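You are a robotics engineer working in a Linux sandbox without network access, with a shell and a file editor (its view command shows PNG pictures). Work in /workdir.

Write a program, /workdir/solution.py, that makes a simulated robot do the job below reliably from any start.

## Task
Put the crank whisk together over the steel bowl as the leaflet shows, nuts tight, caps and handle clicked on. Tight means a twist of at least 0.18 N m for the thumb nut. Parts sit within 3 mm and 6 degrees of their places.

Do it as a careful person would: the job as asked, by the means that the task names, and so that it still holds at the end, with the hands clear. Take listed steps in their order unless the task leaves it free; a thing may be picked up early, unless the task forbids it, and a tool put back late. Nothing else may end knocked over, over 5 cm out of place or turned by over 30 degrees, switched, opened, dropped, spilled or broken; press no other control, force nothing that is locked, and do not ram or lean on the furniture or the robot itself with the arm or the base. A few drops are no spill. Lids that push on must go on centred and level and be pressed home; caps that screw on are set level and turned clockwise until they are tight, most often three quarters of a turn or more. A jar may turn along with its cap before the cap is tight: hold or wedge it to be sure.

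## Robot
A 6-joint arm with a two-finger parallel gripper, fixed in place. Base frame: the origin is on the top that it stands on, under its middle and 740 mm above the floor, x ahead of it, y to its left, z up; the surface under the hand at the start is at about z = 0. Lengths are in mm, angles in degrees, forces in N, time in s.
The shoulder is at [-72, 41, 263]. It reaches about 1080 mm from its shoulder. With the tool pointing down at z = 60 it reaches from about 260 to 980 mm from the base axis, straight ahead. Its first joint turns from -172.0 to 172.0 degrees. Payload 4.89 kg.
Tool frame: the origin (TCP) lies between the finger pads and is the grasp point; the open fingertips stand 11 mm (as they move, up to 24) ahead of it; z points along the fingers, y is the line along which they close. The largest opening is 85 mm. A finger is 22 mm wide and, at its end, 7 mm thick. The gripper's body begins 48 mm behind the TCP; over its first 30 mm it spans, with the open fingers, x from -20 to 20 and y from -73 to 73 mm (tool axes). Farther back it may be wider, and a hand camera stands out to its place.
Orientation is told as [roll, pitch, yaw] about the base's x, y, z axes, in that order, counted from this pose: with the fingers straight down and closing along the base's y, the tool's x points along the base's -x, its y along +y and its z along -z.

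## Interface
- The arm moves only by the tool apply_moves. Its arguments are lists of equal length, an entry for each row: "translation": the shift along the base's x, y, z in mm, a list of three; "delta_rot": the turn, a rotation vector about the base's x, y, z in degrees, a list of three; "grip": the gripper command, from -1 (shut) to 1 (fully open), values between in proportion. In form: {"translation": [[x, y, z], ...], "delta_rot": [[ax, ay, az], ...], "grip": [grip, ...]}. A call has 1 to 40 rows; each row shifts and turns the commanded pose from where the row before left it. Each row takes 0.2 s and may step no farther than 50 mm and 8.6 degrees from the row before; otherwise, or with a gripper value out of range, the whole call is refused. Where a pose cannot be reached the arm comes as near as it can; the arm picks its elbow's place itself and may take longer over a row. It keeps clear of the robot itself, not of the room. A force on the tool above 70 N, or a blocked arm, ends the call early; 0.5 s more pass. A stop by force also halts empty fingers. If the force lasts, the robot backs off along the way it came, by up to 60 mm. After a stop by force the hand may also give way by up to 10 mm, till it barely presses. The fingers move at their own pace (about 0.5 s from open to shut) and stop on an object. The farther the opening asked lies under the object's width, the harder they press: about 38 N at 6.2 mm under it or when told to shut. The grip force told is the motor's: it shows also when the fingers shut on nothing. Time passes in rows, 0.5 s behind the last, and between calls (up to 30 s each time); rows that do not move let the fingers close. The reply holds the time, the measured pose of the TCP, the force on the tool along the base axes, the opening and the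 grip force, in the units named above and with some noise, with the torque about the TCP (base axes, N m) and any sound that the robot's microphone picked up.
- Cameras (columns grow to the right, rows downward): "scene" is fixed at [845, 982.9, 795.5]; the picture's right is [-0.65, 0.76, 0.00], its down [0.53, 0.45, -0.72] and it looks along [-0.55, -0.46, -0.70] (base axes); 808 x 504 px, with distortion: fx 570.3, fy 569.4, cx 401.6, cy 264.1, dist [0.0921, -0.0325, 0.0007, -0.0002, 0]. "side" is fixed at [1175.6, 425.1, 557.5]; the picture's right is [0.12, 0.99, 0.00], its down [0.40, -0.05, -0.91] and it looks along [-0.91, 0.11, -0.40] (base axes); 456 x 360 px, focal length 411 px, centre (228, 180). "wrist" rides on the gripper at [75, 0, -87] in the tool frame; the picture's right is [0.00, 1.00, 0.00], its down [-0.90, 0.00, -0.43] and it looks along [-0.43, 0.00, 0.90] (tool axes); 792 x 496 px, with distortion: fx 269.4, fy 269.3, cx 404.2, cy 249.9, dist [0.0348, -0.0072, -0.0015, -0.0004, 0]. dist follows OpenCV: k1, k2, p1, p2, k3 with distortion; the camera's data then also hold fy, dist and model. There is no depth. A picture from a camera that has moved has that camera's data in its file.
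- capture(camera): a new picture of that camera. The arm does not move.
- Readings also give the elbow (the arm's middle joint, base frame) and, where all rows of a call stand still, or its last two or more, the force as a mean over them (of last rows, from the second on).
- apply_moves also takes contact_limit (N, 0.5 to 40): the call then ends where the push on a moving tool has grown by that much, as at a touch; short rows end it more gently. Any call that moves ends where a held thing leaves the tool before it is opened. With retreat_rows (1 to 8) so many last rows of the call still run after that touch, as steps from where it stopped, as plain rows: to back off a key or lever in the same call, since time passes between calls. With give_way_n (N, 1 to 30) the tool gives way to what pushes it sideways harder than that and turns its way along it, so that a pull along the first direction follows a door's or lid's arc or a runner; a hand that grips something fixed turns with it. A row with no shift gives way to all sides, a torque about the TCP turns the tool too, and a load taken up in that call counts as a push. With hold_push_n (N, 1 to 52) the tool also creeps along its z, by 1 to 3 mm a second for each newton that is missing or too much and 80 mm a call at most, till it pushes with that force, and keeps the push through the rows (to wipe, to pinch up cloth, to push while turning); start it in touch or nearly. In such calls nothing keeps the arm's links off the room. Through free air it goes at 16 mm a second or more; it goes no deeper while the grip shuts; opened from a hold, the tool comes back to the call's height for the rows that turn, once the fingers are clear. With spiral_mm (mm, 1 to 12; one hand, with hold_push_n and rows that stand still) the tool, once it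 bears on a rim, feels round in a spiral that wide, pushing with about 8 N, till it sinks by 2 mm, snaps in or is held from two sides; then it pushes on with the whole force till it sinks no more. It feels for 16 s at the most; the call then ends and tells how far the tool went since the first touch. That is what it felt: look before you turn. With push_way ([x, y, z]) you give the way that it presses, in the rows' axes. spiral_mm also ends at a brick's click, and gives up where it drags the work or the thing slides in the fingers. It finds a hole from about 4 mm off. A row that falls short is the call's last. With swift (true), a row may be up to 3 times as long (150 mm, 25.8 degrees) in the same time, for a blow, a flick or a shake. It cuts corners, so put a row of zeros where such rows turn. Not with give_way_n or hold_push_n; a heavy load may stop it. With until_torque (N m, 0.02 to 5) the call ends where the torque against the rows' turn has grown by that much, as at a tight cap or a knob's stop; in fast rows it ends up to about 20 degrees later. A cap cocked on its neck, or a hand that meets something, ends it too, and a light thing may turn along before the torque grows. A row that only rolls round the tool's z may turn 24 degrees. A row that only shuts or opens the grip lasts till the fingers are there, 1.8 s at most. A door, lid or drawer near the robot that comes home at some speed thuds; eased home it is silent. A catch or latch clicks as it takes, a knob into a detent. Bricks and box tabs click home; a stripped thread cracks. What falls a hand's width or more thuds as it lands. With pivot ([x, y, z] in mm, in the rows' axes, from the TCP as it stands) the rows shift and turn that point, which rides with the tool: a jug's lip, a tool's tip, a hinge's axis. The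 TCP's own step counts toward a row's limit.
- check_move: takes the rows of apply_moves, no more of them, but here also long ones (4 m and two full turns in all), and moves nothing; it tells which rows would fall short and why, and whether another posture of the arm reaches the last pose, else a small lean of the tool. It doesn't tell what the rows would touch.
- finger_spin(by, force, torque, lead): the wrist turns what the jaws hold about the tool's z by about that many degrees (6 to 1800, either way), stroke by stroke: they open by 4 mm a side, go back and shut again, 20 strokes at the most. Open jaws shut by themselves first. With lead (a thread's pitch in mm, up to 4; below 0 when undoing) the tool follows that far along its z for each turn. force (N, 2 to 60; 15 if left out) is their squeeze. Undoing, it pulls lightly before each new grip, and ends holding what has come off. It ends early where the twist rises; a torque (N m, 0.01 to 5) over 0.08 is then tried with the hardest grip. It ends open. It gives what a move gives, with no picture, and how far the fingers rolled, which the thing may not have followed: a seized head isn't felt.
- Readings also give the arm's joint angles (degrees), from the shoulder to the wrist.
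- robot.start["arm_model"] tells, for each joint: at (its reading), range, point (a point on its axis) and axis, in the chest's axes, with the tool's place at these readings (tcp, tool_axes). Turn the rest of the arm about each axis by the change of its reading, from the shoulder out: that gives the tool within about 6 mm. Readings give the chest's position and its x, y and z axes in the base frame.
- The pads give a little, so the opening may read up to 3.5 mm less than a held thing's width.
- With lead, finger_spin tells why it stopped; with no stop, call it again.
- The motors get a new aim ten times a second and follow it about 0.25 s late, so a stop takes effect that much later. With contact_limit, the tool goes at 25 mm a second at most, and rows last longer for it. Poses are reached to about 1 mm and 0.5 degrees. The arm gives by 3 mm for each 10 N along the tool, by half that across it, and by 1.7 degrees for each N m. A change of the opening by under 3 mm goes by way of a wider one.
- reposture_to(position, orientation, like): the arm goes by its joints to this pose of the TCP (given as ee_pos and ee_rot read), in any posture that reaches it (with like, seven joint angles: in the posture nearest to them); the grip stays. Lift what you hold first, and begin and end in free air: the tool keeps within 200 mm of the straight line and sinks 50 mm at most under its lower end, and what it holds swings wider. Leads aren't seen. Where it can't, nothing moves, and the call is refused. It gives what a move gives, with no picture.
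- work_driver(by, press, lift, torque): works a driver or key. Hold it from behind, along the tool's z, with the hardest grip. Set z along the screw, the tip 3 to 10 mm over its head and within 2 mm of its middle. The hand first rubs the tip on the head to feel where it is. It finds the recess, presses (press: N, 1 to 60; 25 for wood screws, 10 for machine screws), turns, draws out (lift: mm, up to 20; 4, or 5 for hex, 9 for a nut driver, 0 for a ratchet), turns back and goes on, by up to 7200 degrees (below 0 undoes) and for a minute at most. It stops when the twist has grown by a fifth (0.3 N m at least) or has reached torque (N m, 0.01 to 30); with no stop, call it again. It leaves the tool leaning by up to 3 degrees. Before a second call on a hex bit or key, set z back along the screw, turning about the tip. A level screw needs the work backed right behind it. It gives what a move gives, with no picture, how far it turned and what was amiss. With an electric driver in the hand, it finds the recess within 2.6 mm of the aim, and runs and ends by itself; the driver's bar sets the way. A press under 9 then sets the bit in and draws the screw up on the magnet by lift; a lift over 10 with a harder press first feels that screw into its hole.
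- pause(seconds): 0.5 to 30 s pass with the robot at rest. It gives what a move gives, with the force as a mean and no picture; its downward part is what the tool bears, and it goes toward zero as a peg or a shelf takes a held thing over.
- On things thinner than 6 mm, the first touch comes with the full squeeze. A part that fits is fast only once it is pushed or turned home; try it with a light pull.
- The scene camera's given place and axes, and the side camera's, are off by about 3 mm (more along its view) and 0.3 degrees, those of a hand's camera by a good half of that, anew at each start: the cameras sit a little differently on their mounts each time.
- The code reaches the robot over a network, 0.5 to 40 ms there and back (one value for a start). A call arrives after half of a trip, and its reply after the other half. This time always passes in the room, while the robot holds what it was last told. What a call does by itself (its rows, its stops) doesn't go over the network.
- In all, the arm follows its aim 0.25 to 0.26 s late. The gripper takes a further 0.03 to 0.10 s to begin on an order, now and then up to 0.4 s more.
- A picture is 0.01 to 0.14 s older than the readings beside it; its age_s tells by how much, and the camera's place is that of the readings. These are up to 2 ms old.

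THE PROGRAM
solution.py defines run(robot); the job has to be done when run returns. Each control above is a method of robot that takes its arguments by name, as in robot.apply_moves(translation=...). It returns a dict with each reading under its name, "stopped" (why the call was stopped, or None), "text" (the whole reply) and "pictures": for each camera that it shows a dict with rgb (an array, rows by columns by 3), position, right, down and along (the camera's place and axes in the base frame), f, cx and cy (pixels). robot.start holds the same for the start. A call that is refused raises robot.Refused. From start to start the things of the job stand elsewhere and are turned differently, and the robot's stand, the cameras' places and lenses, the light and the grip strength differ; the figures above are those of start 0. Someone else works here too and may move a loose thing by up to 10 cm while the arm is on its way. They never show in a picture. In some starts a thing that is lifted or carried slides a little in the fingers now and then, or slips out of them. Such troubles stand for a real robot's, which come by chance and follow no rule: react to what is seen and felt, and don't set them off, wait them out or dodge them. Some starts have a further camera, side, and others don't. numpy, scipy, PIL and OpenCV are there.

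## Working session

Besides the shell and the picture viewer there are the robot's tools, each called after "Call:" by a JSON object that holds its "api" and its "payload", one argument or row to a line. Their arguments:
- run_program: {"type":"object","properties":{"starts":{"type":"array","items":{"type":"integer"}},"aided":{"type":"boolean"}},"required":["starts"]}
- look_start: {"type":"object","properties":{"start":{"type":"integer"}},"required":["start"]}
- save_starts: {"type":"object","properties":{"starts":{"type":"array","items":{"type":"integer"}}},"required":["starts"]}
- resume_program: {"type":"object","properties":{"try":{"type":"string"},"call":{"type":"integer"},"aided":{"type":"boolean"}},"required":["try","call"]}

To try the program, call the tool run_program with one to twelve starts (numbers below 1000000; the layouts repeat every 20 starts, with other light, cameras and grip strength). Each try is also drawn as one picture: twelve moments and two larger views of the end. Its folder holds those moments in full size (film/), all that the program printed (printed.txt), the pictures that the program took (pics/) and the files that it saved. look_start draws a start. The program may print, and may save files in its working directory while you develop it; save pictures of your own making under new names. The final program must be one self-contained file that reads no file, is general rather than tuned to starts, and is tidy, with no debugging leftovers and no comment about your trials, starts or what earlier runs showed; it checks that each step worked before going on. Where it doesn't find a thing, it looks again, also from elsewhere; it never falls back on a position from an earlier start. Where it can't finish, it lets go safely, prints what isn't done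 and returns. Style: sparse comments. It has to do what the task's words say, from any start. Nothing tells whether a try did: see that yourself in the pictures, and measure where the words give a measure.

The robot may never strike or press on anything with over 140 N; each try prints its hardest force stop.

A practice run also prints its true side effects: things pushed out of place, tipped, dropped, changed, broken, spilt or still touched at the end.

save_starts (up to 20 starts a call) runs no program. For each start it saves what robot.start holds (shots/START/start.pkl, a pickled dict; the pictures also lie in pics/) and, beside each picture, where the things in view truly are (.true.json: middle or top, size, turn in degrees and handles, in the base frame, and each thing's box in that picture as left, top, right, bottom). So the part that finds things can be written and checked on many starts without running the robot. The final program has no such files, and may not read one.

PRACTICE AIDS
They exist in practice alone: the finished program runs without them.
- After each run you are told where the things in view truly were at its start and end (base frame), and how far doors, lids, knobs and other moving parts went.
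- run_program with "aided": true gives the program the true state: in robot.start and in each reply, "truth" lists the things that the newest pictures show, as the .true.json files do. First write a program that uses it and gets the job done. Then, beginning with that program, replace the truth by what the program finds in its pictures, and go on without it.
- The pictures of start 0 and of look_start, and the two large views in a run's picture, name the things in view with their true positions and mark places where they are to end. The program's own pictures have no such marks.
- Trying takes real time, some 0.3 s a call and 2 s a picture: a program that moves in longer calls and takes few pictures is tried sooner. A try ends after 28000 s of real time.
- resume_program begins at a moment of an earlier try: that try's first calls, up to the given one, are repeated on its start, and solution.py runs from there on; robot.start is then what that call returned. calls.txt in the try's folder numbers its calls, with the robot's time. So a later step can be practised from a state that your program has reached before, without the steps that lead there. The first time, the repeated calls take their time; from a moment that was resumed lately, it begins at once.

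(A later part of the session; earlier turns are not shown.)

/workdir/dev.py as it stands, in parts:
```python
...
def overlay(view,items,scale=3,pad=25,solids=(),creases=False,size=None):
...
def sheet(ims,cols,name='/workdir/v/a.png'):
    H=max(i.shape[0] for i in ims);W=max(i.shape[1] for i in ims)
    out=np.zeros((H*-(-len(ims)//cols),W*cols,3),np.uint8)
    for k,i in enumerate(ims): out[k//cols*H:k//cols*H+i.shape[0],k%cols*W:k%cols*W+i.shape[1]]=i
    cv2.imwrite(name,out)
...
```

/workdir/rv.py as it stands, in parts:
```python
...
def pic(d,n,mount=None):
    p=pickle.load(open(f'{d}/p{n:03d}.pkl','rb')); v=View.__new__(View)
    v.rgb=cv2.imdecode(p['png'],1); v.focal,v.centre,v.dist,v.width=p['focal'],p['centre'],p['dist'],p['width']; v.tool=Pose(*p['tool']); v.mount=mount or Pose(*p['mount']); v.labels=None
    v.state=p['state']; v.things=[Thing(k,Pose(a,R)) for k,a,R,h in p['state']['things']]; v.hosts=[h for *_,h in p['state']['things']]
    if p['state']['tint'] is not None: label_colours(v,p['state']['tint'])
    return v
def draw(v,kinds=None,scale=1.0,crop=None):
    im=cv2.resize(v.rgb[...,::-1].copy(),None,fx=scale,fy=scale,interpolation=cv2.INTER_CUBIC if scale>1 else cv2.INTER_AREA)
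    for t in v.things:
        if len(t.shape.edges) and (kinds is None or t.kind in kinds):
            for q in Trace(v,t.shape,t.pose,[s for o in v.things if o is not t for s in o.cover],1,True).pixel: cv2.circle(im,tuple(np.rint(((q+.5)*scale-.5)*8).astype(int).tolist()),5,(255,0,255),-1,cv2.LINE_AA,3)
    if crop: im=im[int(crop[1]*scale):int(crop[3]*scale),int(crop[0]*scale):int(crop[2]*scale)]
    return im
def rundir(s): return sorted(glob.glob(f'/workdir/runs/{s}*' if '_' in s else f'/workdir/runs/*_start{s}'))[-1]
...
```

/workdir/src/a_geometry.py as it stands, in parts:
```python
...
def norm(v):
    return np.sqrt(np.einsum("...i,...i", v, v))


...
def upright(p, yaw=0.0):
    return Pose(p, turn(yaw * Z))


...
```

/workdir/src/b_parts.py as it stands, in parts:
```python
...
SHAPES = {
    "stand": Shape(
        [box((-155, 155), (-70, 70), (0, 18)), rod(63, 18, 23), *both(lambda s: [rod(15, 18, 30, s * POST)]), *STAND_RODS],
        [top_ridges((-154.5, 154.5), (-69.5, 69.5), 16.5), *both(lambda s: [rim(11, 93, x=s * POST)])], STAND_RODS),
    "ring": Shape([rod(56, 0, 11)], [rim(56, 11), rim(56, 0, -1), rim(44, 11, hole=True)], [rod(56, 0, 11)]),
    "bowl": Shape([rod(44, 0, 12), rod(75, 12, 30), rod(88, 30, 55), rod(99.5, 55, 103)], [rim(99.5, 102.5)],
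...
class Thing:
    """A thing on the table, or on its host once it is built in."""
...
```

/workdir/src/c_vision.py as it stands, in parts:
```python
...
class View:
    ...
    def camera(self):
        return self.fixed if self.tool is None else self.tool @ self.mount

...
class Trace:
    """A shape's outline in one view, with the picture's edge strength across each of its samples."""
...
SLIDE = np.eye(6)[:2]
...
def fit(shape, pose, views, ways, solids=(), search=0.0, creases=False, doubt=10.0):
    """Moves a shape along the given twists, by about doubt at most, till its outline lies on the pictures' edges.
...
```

View /workdir/v/a.png

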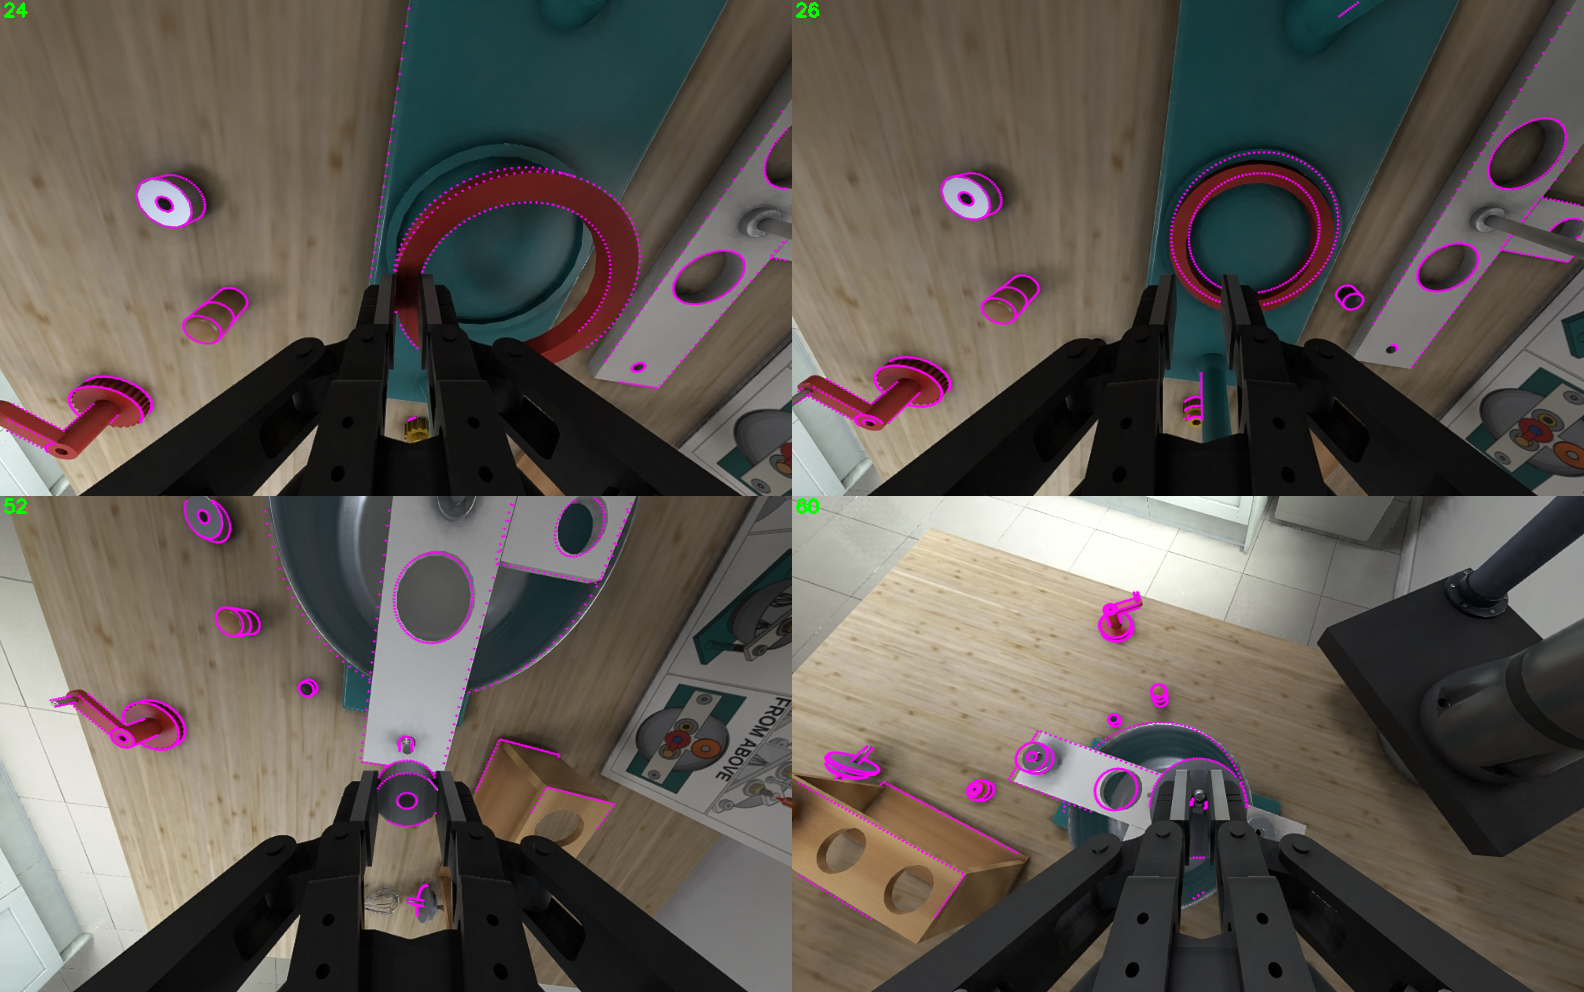

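```bash
cd /workdir && for n in 64 65 66 359 360 361 277 296; do grep "^$n " runs/022_start3/replies.txt | sed 's/joint angles.*chest axes[^|]*|//' | cut -c1-620; done; grep -i -o "sound[^|]*" runs/022_start3/replies.txt | sort | uniq -c; python3 rv.py 3 5 2 330,210,480,360 51 52 55 56 25 59 60 61 63 18
```

```text
64 time_s: 193.0 | ee_pos: [439.3, -120.6, 55.5] | ee_rot: [0.1, 0.4, -35.1] | force: [1.5, -0.3, 5.5] | mean force: [0.94, 0.14, 3.42] | ft_torque: [0.16, 0.05, -0.06] | grip_width: 12.0 | gripper_force: 44.0 |  stops so far: 1, the hardest at 70 N
65 time_s: 194.1 | ee_pos: [439.4, -120.5, 52.9] | ee_rot: [-0.1, 0.3, -35.0] | force: [-0.3, 0.0, -0.3] | mean force: [0.27, -0.32, 3.8] | ft_torque: [-0.02, 0.02, 0.01] | grip_width: 0.0 | gripper_force: 35.6 |  stops so far: 1, the hardest at 70 N | stopped in row 3: the held thing left the tool; the commanded pose is now the measured one
66 time_s: 211.2 | ee_pos: [439.1, -122.7, 52.9] | ee_rot: [0.1, 0.1, -35.4] | force: [3.6, -0.3, 5.7] | mean force: [-0.58, -0.18, 5.98] | ft_torque: [-0.03, -0.1, -0.02] | grip_width: 0.0 | gripper_force: 34.2 |  stops so far: 1, the hardest at 70 N
359 time_s: 1169.9 | ee_pos: [820.6, -351.5, 36.7] | ee_rot: [-1.9, -39.6, 32.2] | force: [-0.6, 0.1, 0.7] | mean force: [-0.14, -0.03, 0.12] | ft_torque: [-0.02, 0.01, 0.04] | grip_width: 9.2 | gripper_force: 43.1 |  stops so far: 1, the hardest at 70 N
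360 time_s: 1174.0 | ee_pos: [820.1, -350.0, 99.3] | ee_rot: [-1.9, -39.5, 32.2] | force: [-0.1, 0.0, -0.4] | ft_torque: [-0.05, -0.01, 0.03] | grip_width: 0.0 | gripper_force: 35.2 |  stops so far: 1, the hardest at 70 N | stopped in row 18: the held thing left the tool; the commanded pose is now the measured one
361 time_s: 1175.1 | ee_pos: [821.1, -351.4, 107.4] | ee_rot: [-1.9, -39.5, 32.2] | force: [-0.3, 0.3, -0.1] | ft_torque: [-0.02, 0.0, 0.01] | grip_width: 0.0 | gripper_force: 35.0 |  stops so far: 1, the hardest at 70 N
277 time_s: 958.9 | ee_pos: [560.4, -171.9, 173.2] | ee_rot: [-0.5, -0.3, -15.9] | force: [0.7, 0.5, -0.4] | mean force: [0.08, -0.01, -0.2] | ft_torque: [-0.01, -0.01, 0.01] | grip_width: 42.1 | gripper_force: 0.1 |  stops so far: 1, the hardest at 70 N | fingers rolled: 223.0 | strokes: 4 | stopped: the twist at the wrist rose to the torque asked for
296 time_s: 1028.7 | ee_pos: [391.6, 4.9, 185.8] | ee_rot: [-0.3, 1.5, -25.6] | force: [0.9, 0.0, 1.2] | mean force: [-0.17, 0.05, 4.2] | ft_torque: [0.02, -0.02, 0.01] | grip_width: 27.4 | gripper_force: 44.5 |  stops so far: 1, the hardest at 70 N | stopped in row 5: it sank and bears again, or is held from two sides; the commanded pose is now the measured one
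```

View /workdir/v/a.png

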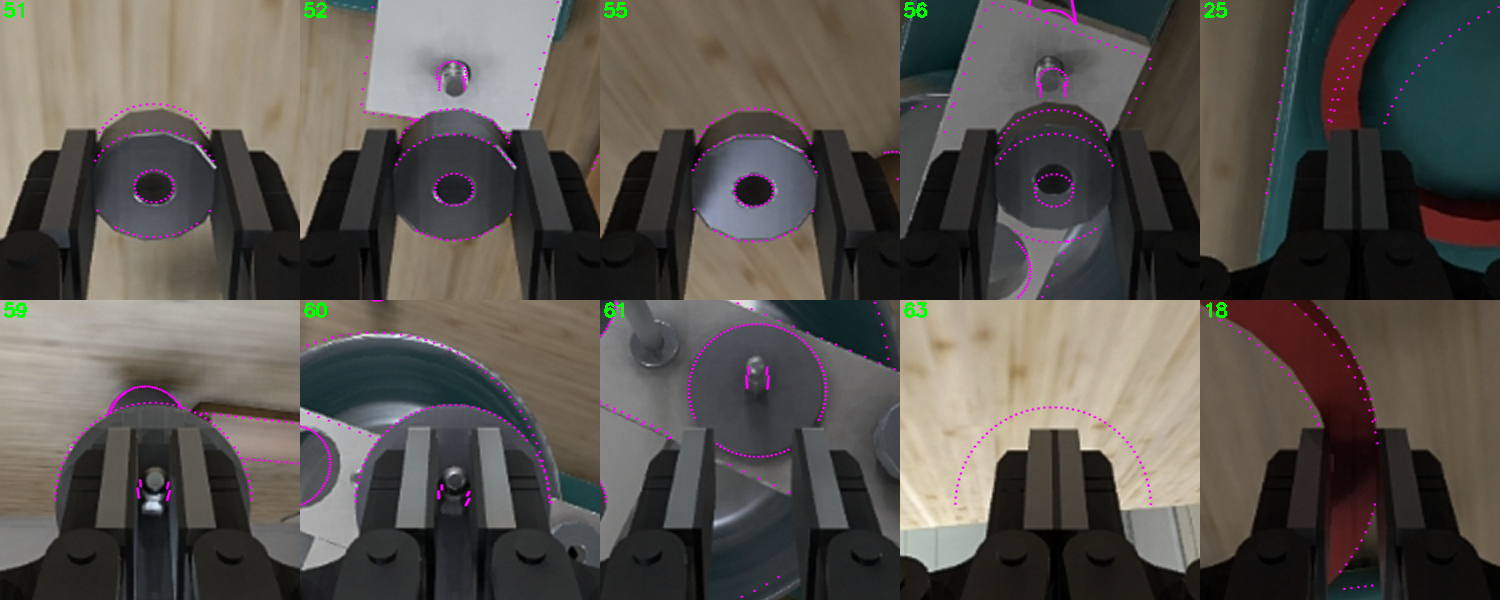

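```bash
cd /workdir
cat > t23.py <<'EOF'
from rv import *
d=rundir('3'); M=pic(d,17).mount; ims=[]
for ns,c in (((1,2,3,4,5,6,7,8,9,10,11,12,13,14,15,16,27),[344,379,0]),((37,40,41,44,45,48,49,52,60),[472,-79,18])):
  for n in ns:
    v=pic(d,n,M); P=upright(c); cov=[s for t in v.things if t.kind!='bowl' for s in t.cover]
    Q,m=fit(SHAPES['bowl'],P,[v],SLIDE,cov,4); tr=Trace(v,SHAPES['bowl'],P,cov,8)
    if len(tr.place)>15:
        st=np.median(tr.strength,0); print(n,len(tr.place),Q.p-P.p,round(m,2),'dist',int(norm(v.camera.p-P.p-100*Z)),st[::2].round().astype(int))
    if n in(27,37): v.things=[Thing('bowl',P)]; ims.append(draw(v,None,1))
sheet(ims,2)
EOF
python3 t23.py; grep "candidate bowl" runs/022_start3/log.txt
```

```text
3 38 [1.69 0.53 0.  ] 0.87 dist 672 [ 1  1  1  2  2  2  3  4  6  8 11  6  2  1  1  1  1  1  1]
4 44 [-1.16  0.25  0.  ] 0.74 dist 718 [1 2 1 1 2 4 7 5 4 7 6 2 1 1 1 1 1 1 1]
5 17 [-7.24  8.06  0.  ] 0.5 dist 1084 [1 2 1 1 2 1 1 2 4 3 3 1 1 1 0 0 0 0 0]
27 61 [2.11 0.08 0.  ] 0.66 dist 208 [ 1  1  1  2  3  4  6  7  8  6  6 13  8  3  1  1  1  0  0]
37 58 [ 0.26 -0.16  0.  ] 0.73 dist 210 [ 1  2  3  3  3  4 10  9  8 19 23 21  9  4  2  1  1  1  1]
40 62 [ 1.03 -0.82  0.  ] 0.8 dist 213 [ 1  1  1  1  3  4  6  9 11 14 11 19  9  3  1  1  1  1  1]
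41 58 [ 1.42 -0.51  0.  ] 0.85 dist 178 [ 1  1  2  2  3  4  5  8  8 11  8 17 13  4  2  1  1  1  0]
48 60 [ 1.17 -0.39  0.  ] 0.78 dist 201 [ 2  4  6  7  7  7  9  9 10 12 12 21 12  3  1  1  1  1  1]
49 77 [ 0.83 -1.    0.  ] 0.74 dist 204 [ 1  3  4  6  6  7  8  6  9 10 13 14  7  2  1  1  1  1  1]
52 49 [1.71 0.1  0.  ] 0.77 dist 203 [ 1  1  1  3  5  7  8 10 11 14  8 19 11  3  1  1  1  1  1]
60 51 [1.23 0.24 0.  ] 0.92 dist 310 [ 1  1  3  3  6  7  8 11 18 16 12 13  6  2  1  1  1  1  1]
  candidate bowl [343.9 380.0 0.0] 0.41 0.52
  candidate bowl [776.6 42.5 0.0] 0.25 0.18
  candidate bowl [575.3 257.1 0.0] 0.23 0.24
  candidate bowl [343.9 380.0 0.0] 0.41 0.52
```

View /workdir/v/a.png

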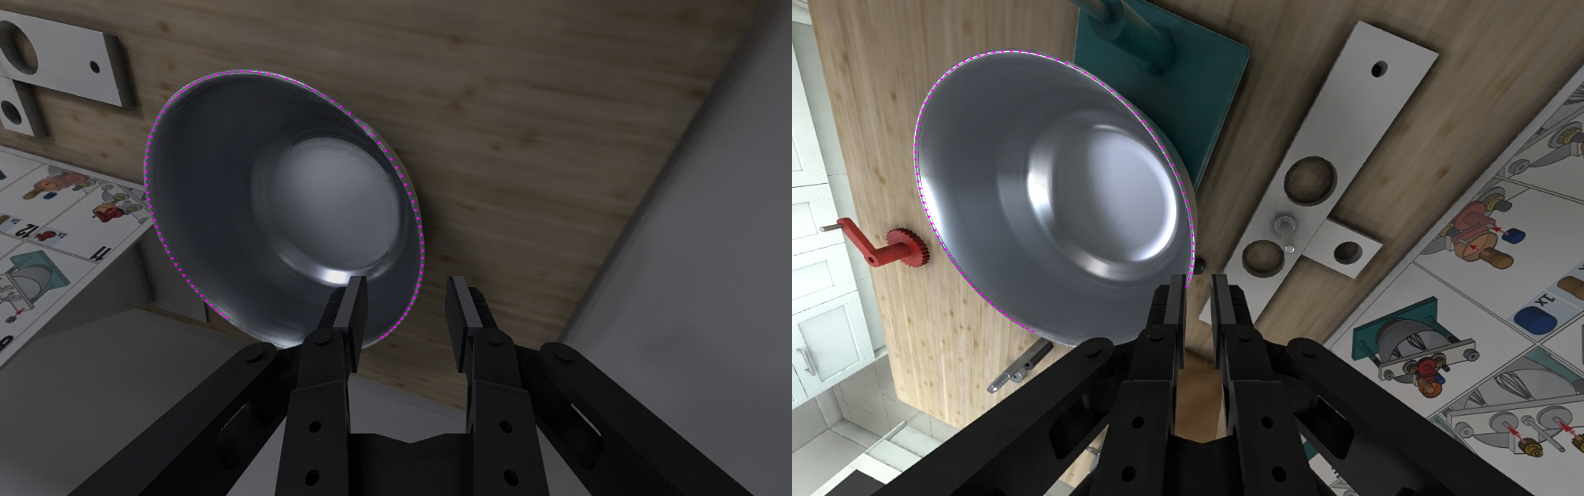

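```bash
cd /workdir && wc -l src/*.py
```

```text
  229 src/a_geometry.py
  111 src/b_parts.py
  178 src/c_vision.py
  213 src/d_finding.py
  146 src/e_arm.py
   79 src/f_room.py
  219 src/g_scene.py
  226 src/h_plans.py
  275 src/i_job.py
   34 src/z_debug.py
 1710 total
```

```bash
cd /workdir && cat src/a_geometry.py src/b_parts.py
```

```text
"""Assembles the crank whisk over the steel bowl, in the order of the leaflet. Millimetres and degrees."""
import collections
import functools
import itertools

import cv2
import numpy as np
from scipy import ndimage
from scipy.spatial.transform import Rotation

X, Y, Z = np.eye(3)
ZERO = np.zeros(3)
DOWN = np.diag([-1.0, 1.0, -1.0])


class Trouble(Exception):
    """A step did not go as meant."""


# ---------------------------------------------------------------- geometry

def norm(v):
    return np.sqrt(np.einsum("...i,...i", v, v))


def cross(a, b):
    return np.array([a[1] * b[2] - a[2] * b[1], a[2] * b[0] - a[0] * b[2], a[0] * b[1] - a[1] * b[0]])


def unit(v):
    return v / np.maximum(norm(v), 1e-9)[..., None]


def turn(vector):
    return cv2.Rodrigues(np.radians(np.asarray(vector, float)))[0]


def turn_vector(matrix):
    return Rotation.from_matrix(matrix).as_rotvec(degrees=True)


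def heading(angle):
    return np.array([np.cos(np.radians(angle)), np.sin(np.radians(angle)), 0.0])


def bearing(v):
    return np.degrees(np.arctan2(v[1], v[0]))


def angle_between(a, b):
    return np.degrees(np.arccos(np.clip(a @ b, -1, 1)))


def wrap(angle, period=360):
    return (angle + period / 2) % period - period / 2


def flat(v):
    return v * (X + Y)


class Pose:
    def __init__(self, p=ZERO, R=np.eye(3)):
        self.p, self.R = np.array(p, float), np.array(R, float)

    def __matmul__(self, other):
        return Pose(self.out(other.p), self.R @ other.R)

    def inverse(self):
        return Pose(-self.p @ self.R, self.R.T)

    def out(self, points):
        return np.asarray(points) @ self.R.T + self.p

    def into(self, points):
        return (np.asarray(points) - self.p) @ self.R

    def shifted(self, by):
        return Pose(self.p + by, self.R)

    def nudged(self, twist):
        return Pose(self.p + twist[:3], turn(twist[3:]) @ self.R)

    def toward(self, other, share):
        return self.nudged(share * np.r_[other.p - self.p, turn_vector(other.R @ self.R.T)])

    @property
    def axis(self):
        return self.R[:, 2]

    @property
    def yaw(self):
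        return bearing(self.R[:, 0])

    @property
    def tilt(self):
        return angle_between(self.axis, Z)


def upright(p, yaw=0.0):
    return Pose(p, turn(yaw * Z))


def along(p, axis):
    x = unit(cross(Y if abs(axis[1]) < 0.9 else X, axis))
    return Pose(p, np.c_[x, cross(axis, x), axis])


def tool_pose(p, yaw, lean=0.0):
    """Fingers down, the camera behind as seen along yaw; lean tips the fingers forward."""
    return Pose(p, turn(yaw * Z) @ turn(-lean * Y) @ DOWN)


class Solid:
    """A box, or a cylinder along its z, given by its half sizes."""

    def __init__(self, pose, half, round_):
        self.pose, self.half, self.round = pose, np.array(half, float), round_

    def moved(self, pose):
        return Solid(pose @ self.pose, self.half, self.round)

    def hides(self, points, eye):
        o = self.pose.into(eye)
        d = self.pose.into(points) - o + 1e-9
        t = np.sort([(-self.half - o) / d, (self.half - o) / d], axis=0)
        enter, leave = t[0].max(-1), t[1].min(-1)
        if self.round:
            a, b = (d[..., :2] ** 2).sum(-1), d[..., :2] @ o[:2]
            root = np.sqrt(np.maximum(b * b - a * (o[:2] @ o[:2] - self.half[0] ** 2), 0))
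            enter, leave = np.maximum(enter, (-b - root) / a), np.minimum(leave, (-b + root) / a)
        return (enter < leave) & (enter < 1) & (leave > 0)

    def skin(self, gap):
        """Points over the surface, no farther apart than gap."""
        x, y, z = (np.linspace(-h, h, int(np.ceil(2 * h / gap)) + 1) for h in self.half)
        if self.round:
            r = self.half[0]
            rings = [(r, h) for h in z] + [(q, h) for q in np.arange(r - gap, 0, -gap) for h in z[[0, -1]]]
            points = np.vstack([q * circle(max(6, int(6.3 * q / gap) + 1)) + h * Z for q, h in rings])
        else:
            points = np.array(list(itertools.product(x, y, z)))
            points = points[(np.abs(points) > self.half - 1e-6).any(1)]
        return self.pose.out(points)


def circle(count):
    a = (np.arange(count) + 0.5) * 2 * np.pi / count
    return np.c_[np.cos(a), np.sin(a), np.zeros(count)]


def box(x, y, z):
    low, high = np.array([x, y, z], float).T
    return Solid(Pose((low + high) / 2), (high - low) / 2, False)


def rod(radius, z0, z1, x=0.0, y=0.0):
    return Solid(Pose([x, y, (z0 + z1) / 2]), [radius, radius, (z1 - z0) / 2], True)


class Obstacles:
    def __init__(self, solids):
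        self.axes = np.float32([solid.pose.R.T for solid in solids]).reshape(-1, 3, 3)
        self.centres = self.axes @ np.float32([solid.pose.p for solid in solids]).reshape(-1, 3, 1)
        self.halves = np.float32([solid.half for solid in solids]).reshape(-1, 3, 1)
        self.round = np.array([solid.round for solid in solids], bool)

    def distances(self, points, which=slice(None)):
        q, round_ = np.abs(self.axes[which] @ np.float32(points).T - self.centres[which]), self.round[which]
        q[round_, 0] = np.sqrt(q[round_, 0] ** 2 + q[round_, 1] ** 2)
        q[round_, 1] = -1e3
        q -= self.halves[which]
        return np.sqrt((np.maximum(q, 0) ** 2).sum(1)) + np.minimum(q.max(1), 0)

    def gap(self, points, radii=0.0, far=40.0):
        """The least distance of these balls from the solids, up to far."""
        middle = points[::max(len(points) // 16, 1)].mean(0)
        near = self.distances(middle[None])[:, 0] < (norm(points - middle) + radii).max() + far
        return float((self.distances(points, near) - radii).min(initial=far)) if near.any() else far


def hidden_by(solids, points, eye):
    hidden = np.zeros(np.shape(points)[:-1], bool)
    for solid in solids:
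        hidden |= solid.hides(points, eye)
    return hidden


def rim(radius, z, face=1, x=0.0, y=0.0, hole=False):
    """Edge samples of a circle: place, tangent and the normals of the two faces that meet there."""
    out = circle(int(np.clip(4 * radius, 24, 120)))
    return np.stack([radius * out + [x, y, z], np.cross(Z, out), face * Z + 0 * out, -out if hole else out], 1)


def ridge(a, b, first, second):
    a, b = np.array(a, float), np.array(b, float)
    count = int(np.clip(norm(b - a) / 3, 4, 50))
    return np.array([[a + (b - a) * (i + 0.5) / count, unit(b - a), first, second] for i in range(count)])


def top_ridges(x, y, z):
    return np.vstack([ridge([x[0], v, z], [x[1], v, z], Z, s * Y) for v, s in zip(y, (-1, 1))]
                     + [ridge([u, y[0], z], [u, y[1], z], Z, s * X) for u, s in zip(x, (-1, 1))])


class Shape:
    """Solids for clearance and hiding; edges and the flanks of rods for fitting to pictures."""

    def __init__(self, solids, edges=(), flanks=(), cover=None):
        self.solids, self.flanks = solids, flanks
        self.cover = solids if cover is None else cover
        self.edges = np.vstack(edges) if len(edges) else np.zeros((0, 4, 3))

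    def outline(self, eye, creases):
        """Places, tangents and outward directions of the edges seen from eye, in the shape's axes."""
        place, tangent, first, second = self.edges.transpose(1, 0, 2)
        sight = unit(eye - place)
        a, b = (first * sight).sum(1), (second * sight).sum(1)
        keep = (a * b < 0) | (creases & (a > 0) & (b > 0))
        parts = [np.stack([place, tangent, unit(first + second)], 1)[keep]]
        for flank in self.flanks:
            offset, radius, half = flat(eye - flank.pose.p), flank.half[0], flank.half[2]
            if norm(offset) > 1.5 * radius:
                for side in (-1, 1):
                    out = heading(bearing(offset) + side * np.degrees(np.arccos(radius / norm(offset))))
                    count = max(3, int(half))
                    parts.append(np.array([[flank.pose.p + radius * out + h * Z, Z, out]
                                           for h in (np.arange(count) + 0.5) / count * 2 * half - half]))
        return np.vstack(parts).transpose(1, 0, 2)


# ---------------------------------------------------------------- the parts and the hand

POST, SPINDLE, TAB, CRANK_ARM = 128.0, 42.0, 64.0, 50.0


def turned(*sections, hole=0.0):
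    """A round part from its sections: radius, bottom, top."""
    rods = [rod(*section) for section in sections]
    edges = [rim(r, z, face) for r, low, high in sections for z, face in ((low, -1), (high, 1))]
    if hole:
        edges.append(rim(hole, sections[-1][2], hole=True))
    return Shape(rods, edges, rods)


def both(make):
    return [item for side in (-1, 1) for item in make(side)]


STAND_RODS = both(lambda s: [rod(11, 30, 93, s * POST), rod(4, 93, 158, s * POST)])
CRANK_RODS = [rod(10.6, 10, 45), rod(3, 45, 63, CRANK_ARM)]
RACK_ENDS = both(lambda s: [box((s * 119 - 5, s * 119 + 5), (-33, 33), (8, 104))])
SHEET = Pose(ZERO, turn(59.5 * X))
SHAPES = {
    "stand": Shape(
        [box((-155, 155), (-70, 70), (0, 18)), rod(63, 18, 23), *both(lambda s: [rod(15, 18, 30, s * POST)]), *STAND_RODS],
        [top_ridges((-154.5, 154.5), (-69.5, 69.5), 16.5), *both(lambda s: [rim(11, 93, x=s * POST)])], STAND_RODS),
    "ring": Shape([rod(56, 0, 11)], [rim(56, 11), rim(56, 0, -1), rim(44, 11, hole=True)], [rod(56, 0, 11)]),
    "bowl": Shape([rod(44, 0, 12), rod(75, 12, 30), rod(88, 30, 55), rod(99.5, 55, 103)], [rim(99.5, 102.5)],
                  cover=[rod(62, 12, 30), rod(80, 30, 55), rod(88, 55, 80), rod(94, 80, 102)]),
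    "spacer": turned((11, 0, 40), hole=4.5),
    "bridge": Shape(
        [box((-147, 147), (-29, 29), (0, 12)), box((-20, 20), (29, 84), (0, 12)), rod(9, 12, 16), rod(4, 16, 73)],
        [top_ridges((-147, 147), (-29, 29), 12), top_ridges((-20, 20), (28, 84), 12), rim(11.5, 12, y=TAB, hole=True),
         *both(lambda s: [rim(5, 12, x=s * POST, hole=True), rim(21.25, 12, x=s * SPINDLE, hole=True)])]),
    "nut": turned((14.7, 4, 16), hole=4.4),
    "whisk": Shape([rod(17.5, -99, -72), rod(11, -72, -55), rod(4.5, -55, -12), rod(20.5, -12, 0), rod(25, 0, 4), rod(4, 4, 32)],
                   [rim(25, 0, -1), rim(25, 4), rim(20.5, -8, -1), rim(16.5, -12, -1)],
                   [rod(25, 0, 4), rod(20.5, -8, 0), rod(2.6, -28, -12), rod(3.6, -39, -28), rod(3.7, 4, 22), rod(3, 22, 32)],
                   [rod(2.6, -39, -12), rod(16.5, -12, -8), rod(20.5, -8, 0), rod(25, 0, 4), rod(3, 4, 32)]),
    "gear": turned((14.3, 0, 10), (9, 10, 18), hole=4.1),
    "cap": turned((8, 0, 12.2)),
    "funnel": Shape([rod(11, 0, 26), rod(21, 26, 38), rod(29, 38, 63)], [rim(29, 63), rim(10.5, 0, -1)],
                    [rod(29, 52, 63), rod(10.8, 2, 22)], [rod(10.5, 0, 28), rod(14, 28, 38), rod(20, 38, 51), rod(29, 51, 63)]),
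    "crank": Shape([rod(29, 0, 10), box((0, 56.5), (-7, 7), (37, 45)), *CRANK_RODS],
                   [rim(29, 10), rim(29, 0, -1), rim(10.6, 45), rim(4.5, 45, hole=True),
                    *both(lambda s: [ridge([10, 7 * s, 45], [50, 7 * s, 45], Z, s * Y),
                                     ridge([10, 7 * s, 37], [50, 7 * s, 37], -Z, s * Y)])], CRANK_RODS),
    "handle": turned((11, 0, 19), (11.7, 19, 33.5)),
    "blue cap": turned((10.5, 0, 14.2)),
    "rack": Shape([box((-124, 124), (-33, 33), (104, 112)), box((-124, 124), (-40, 40), (0, 8)), *RACK_ENDS],
                  [top_ridges((-124, 124), (-33, 33), 112), top_ridges((-124, 124), (-40, 40), 8)]),
    "leaflet": Shape([box((-218, 218), (0, 308), (-10, 8)).moved(SHEET), box((-218, 218), (0, 195), (0, 3))]),
}


class Thing:
    """A thing on the table, or on its host once it is built in."""

    def __init__(self, kind, pose, score=1.0):
        self.kind, self.shape, self.score = kind, SHAPES[kind], score
        self.host, self.seat = None, pose

    @property
    def pose(self):
        return self.seat if self.host is None else self.host.pose @ self.seat

    @pose.setter
    def pose(self, pose):
        self.seat = pose if self.host is None else self.host.pose.inverse() @ pose

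    @property
    def solids(self):
        return [solid.moved(self.pose) for solid in self.shape.solids]

    @property
    def cover(self):
        return [solid.moved(self.pose) for solid in self.shape.cover]


@functools.lru_cache(maxsize=None)
def skin_of(kind):
    return np.vstack([solid.skin(5 if solid.half.max() < 35 else 14) for solid in SHAPES[kind].solids])


def tip_ahead(width):
    return np.sqrt(57.15 ** 2 - (width / 2 - 6) ** 2) - 32.85


def finger_solids(width):
    tip, half = tip_ahead(width), width / 2
    return both(lambda s: [box((-11, 11), sorted((s * half, s * (half + 8))), (tip - 9, tip)),
                           box((-11, 11), sorted((s * half, s * (half + 13))), (tip - 38, tip - 9))])


def knuckle_solids(width):
    tip, half = tip_ahead(width), width / 2
    return [box((-20, 20), (-63 - 0.14 * width, 63 + 0.14 * width), (-95, -52)),
            *both(lambda s: [box((-14, 14), sorted((s * half, s * (half + 23))), (tip - 46, tip - 35)),
                             box((-19.5, 19.5), sorted((s * 0.5 * half, s * (0.75 * half + 43))), (-52, tip - 44))])]


HOUSING = [rod(39, -150, -88), box((-56, 70), (-17, 17), (-124, -90)), box((66, 100), (-17, 17), (-119, -84))]


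@functools.lru_cache(maxsize=None)
def hand_skin(width):
    """Points on the fingers, and on the rest of the hand."""
    return (np.vstack([solid.skin(6) for solid in finger_solids(width)]),
            np.vstack([solid.skin(13) for solid in knuckle_solids(width) + HOUSING]))
```

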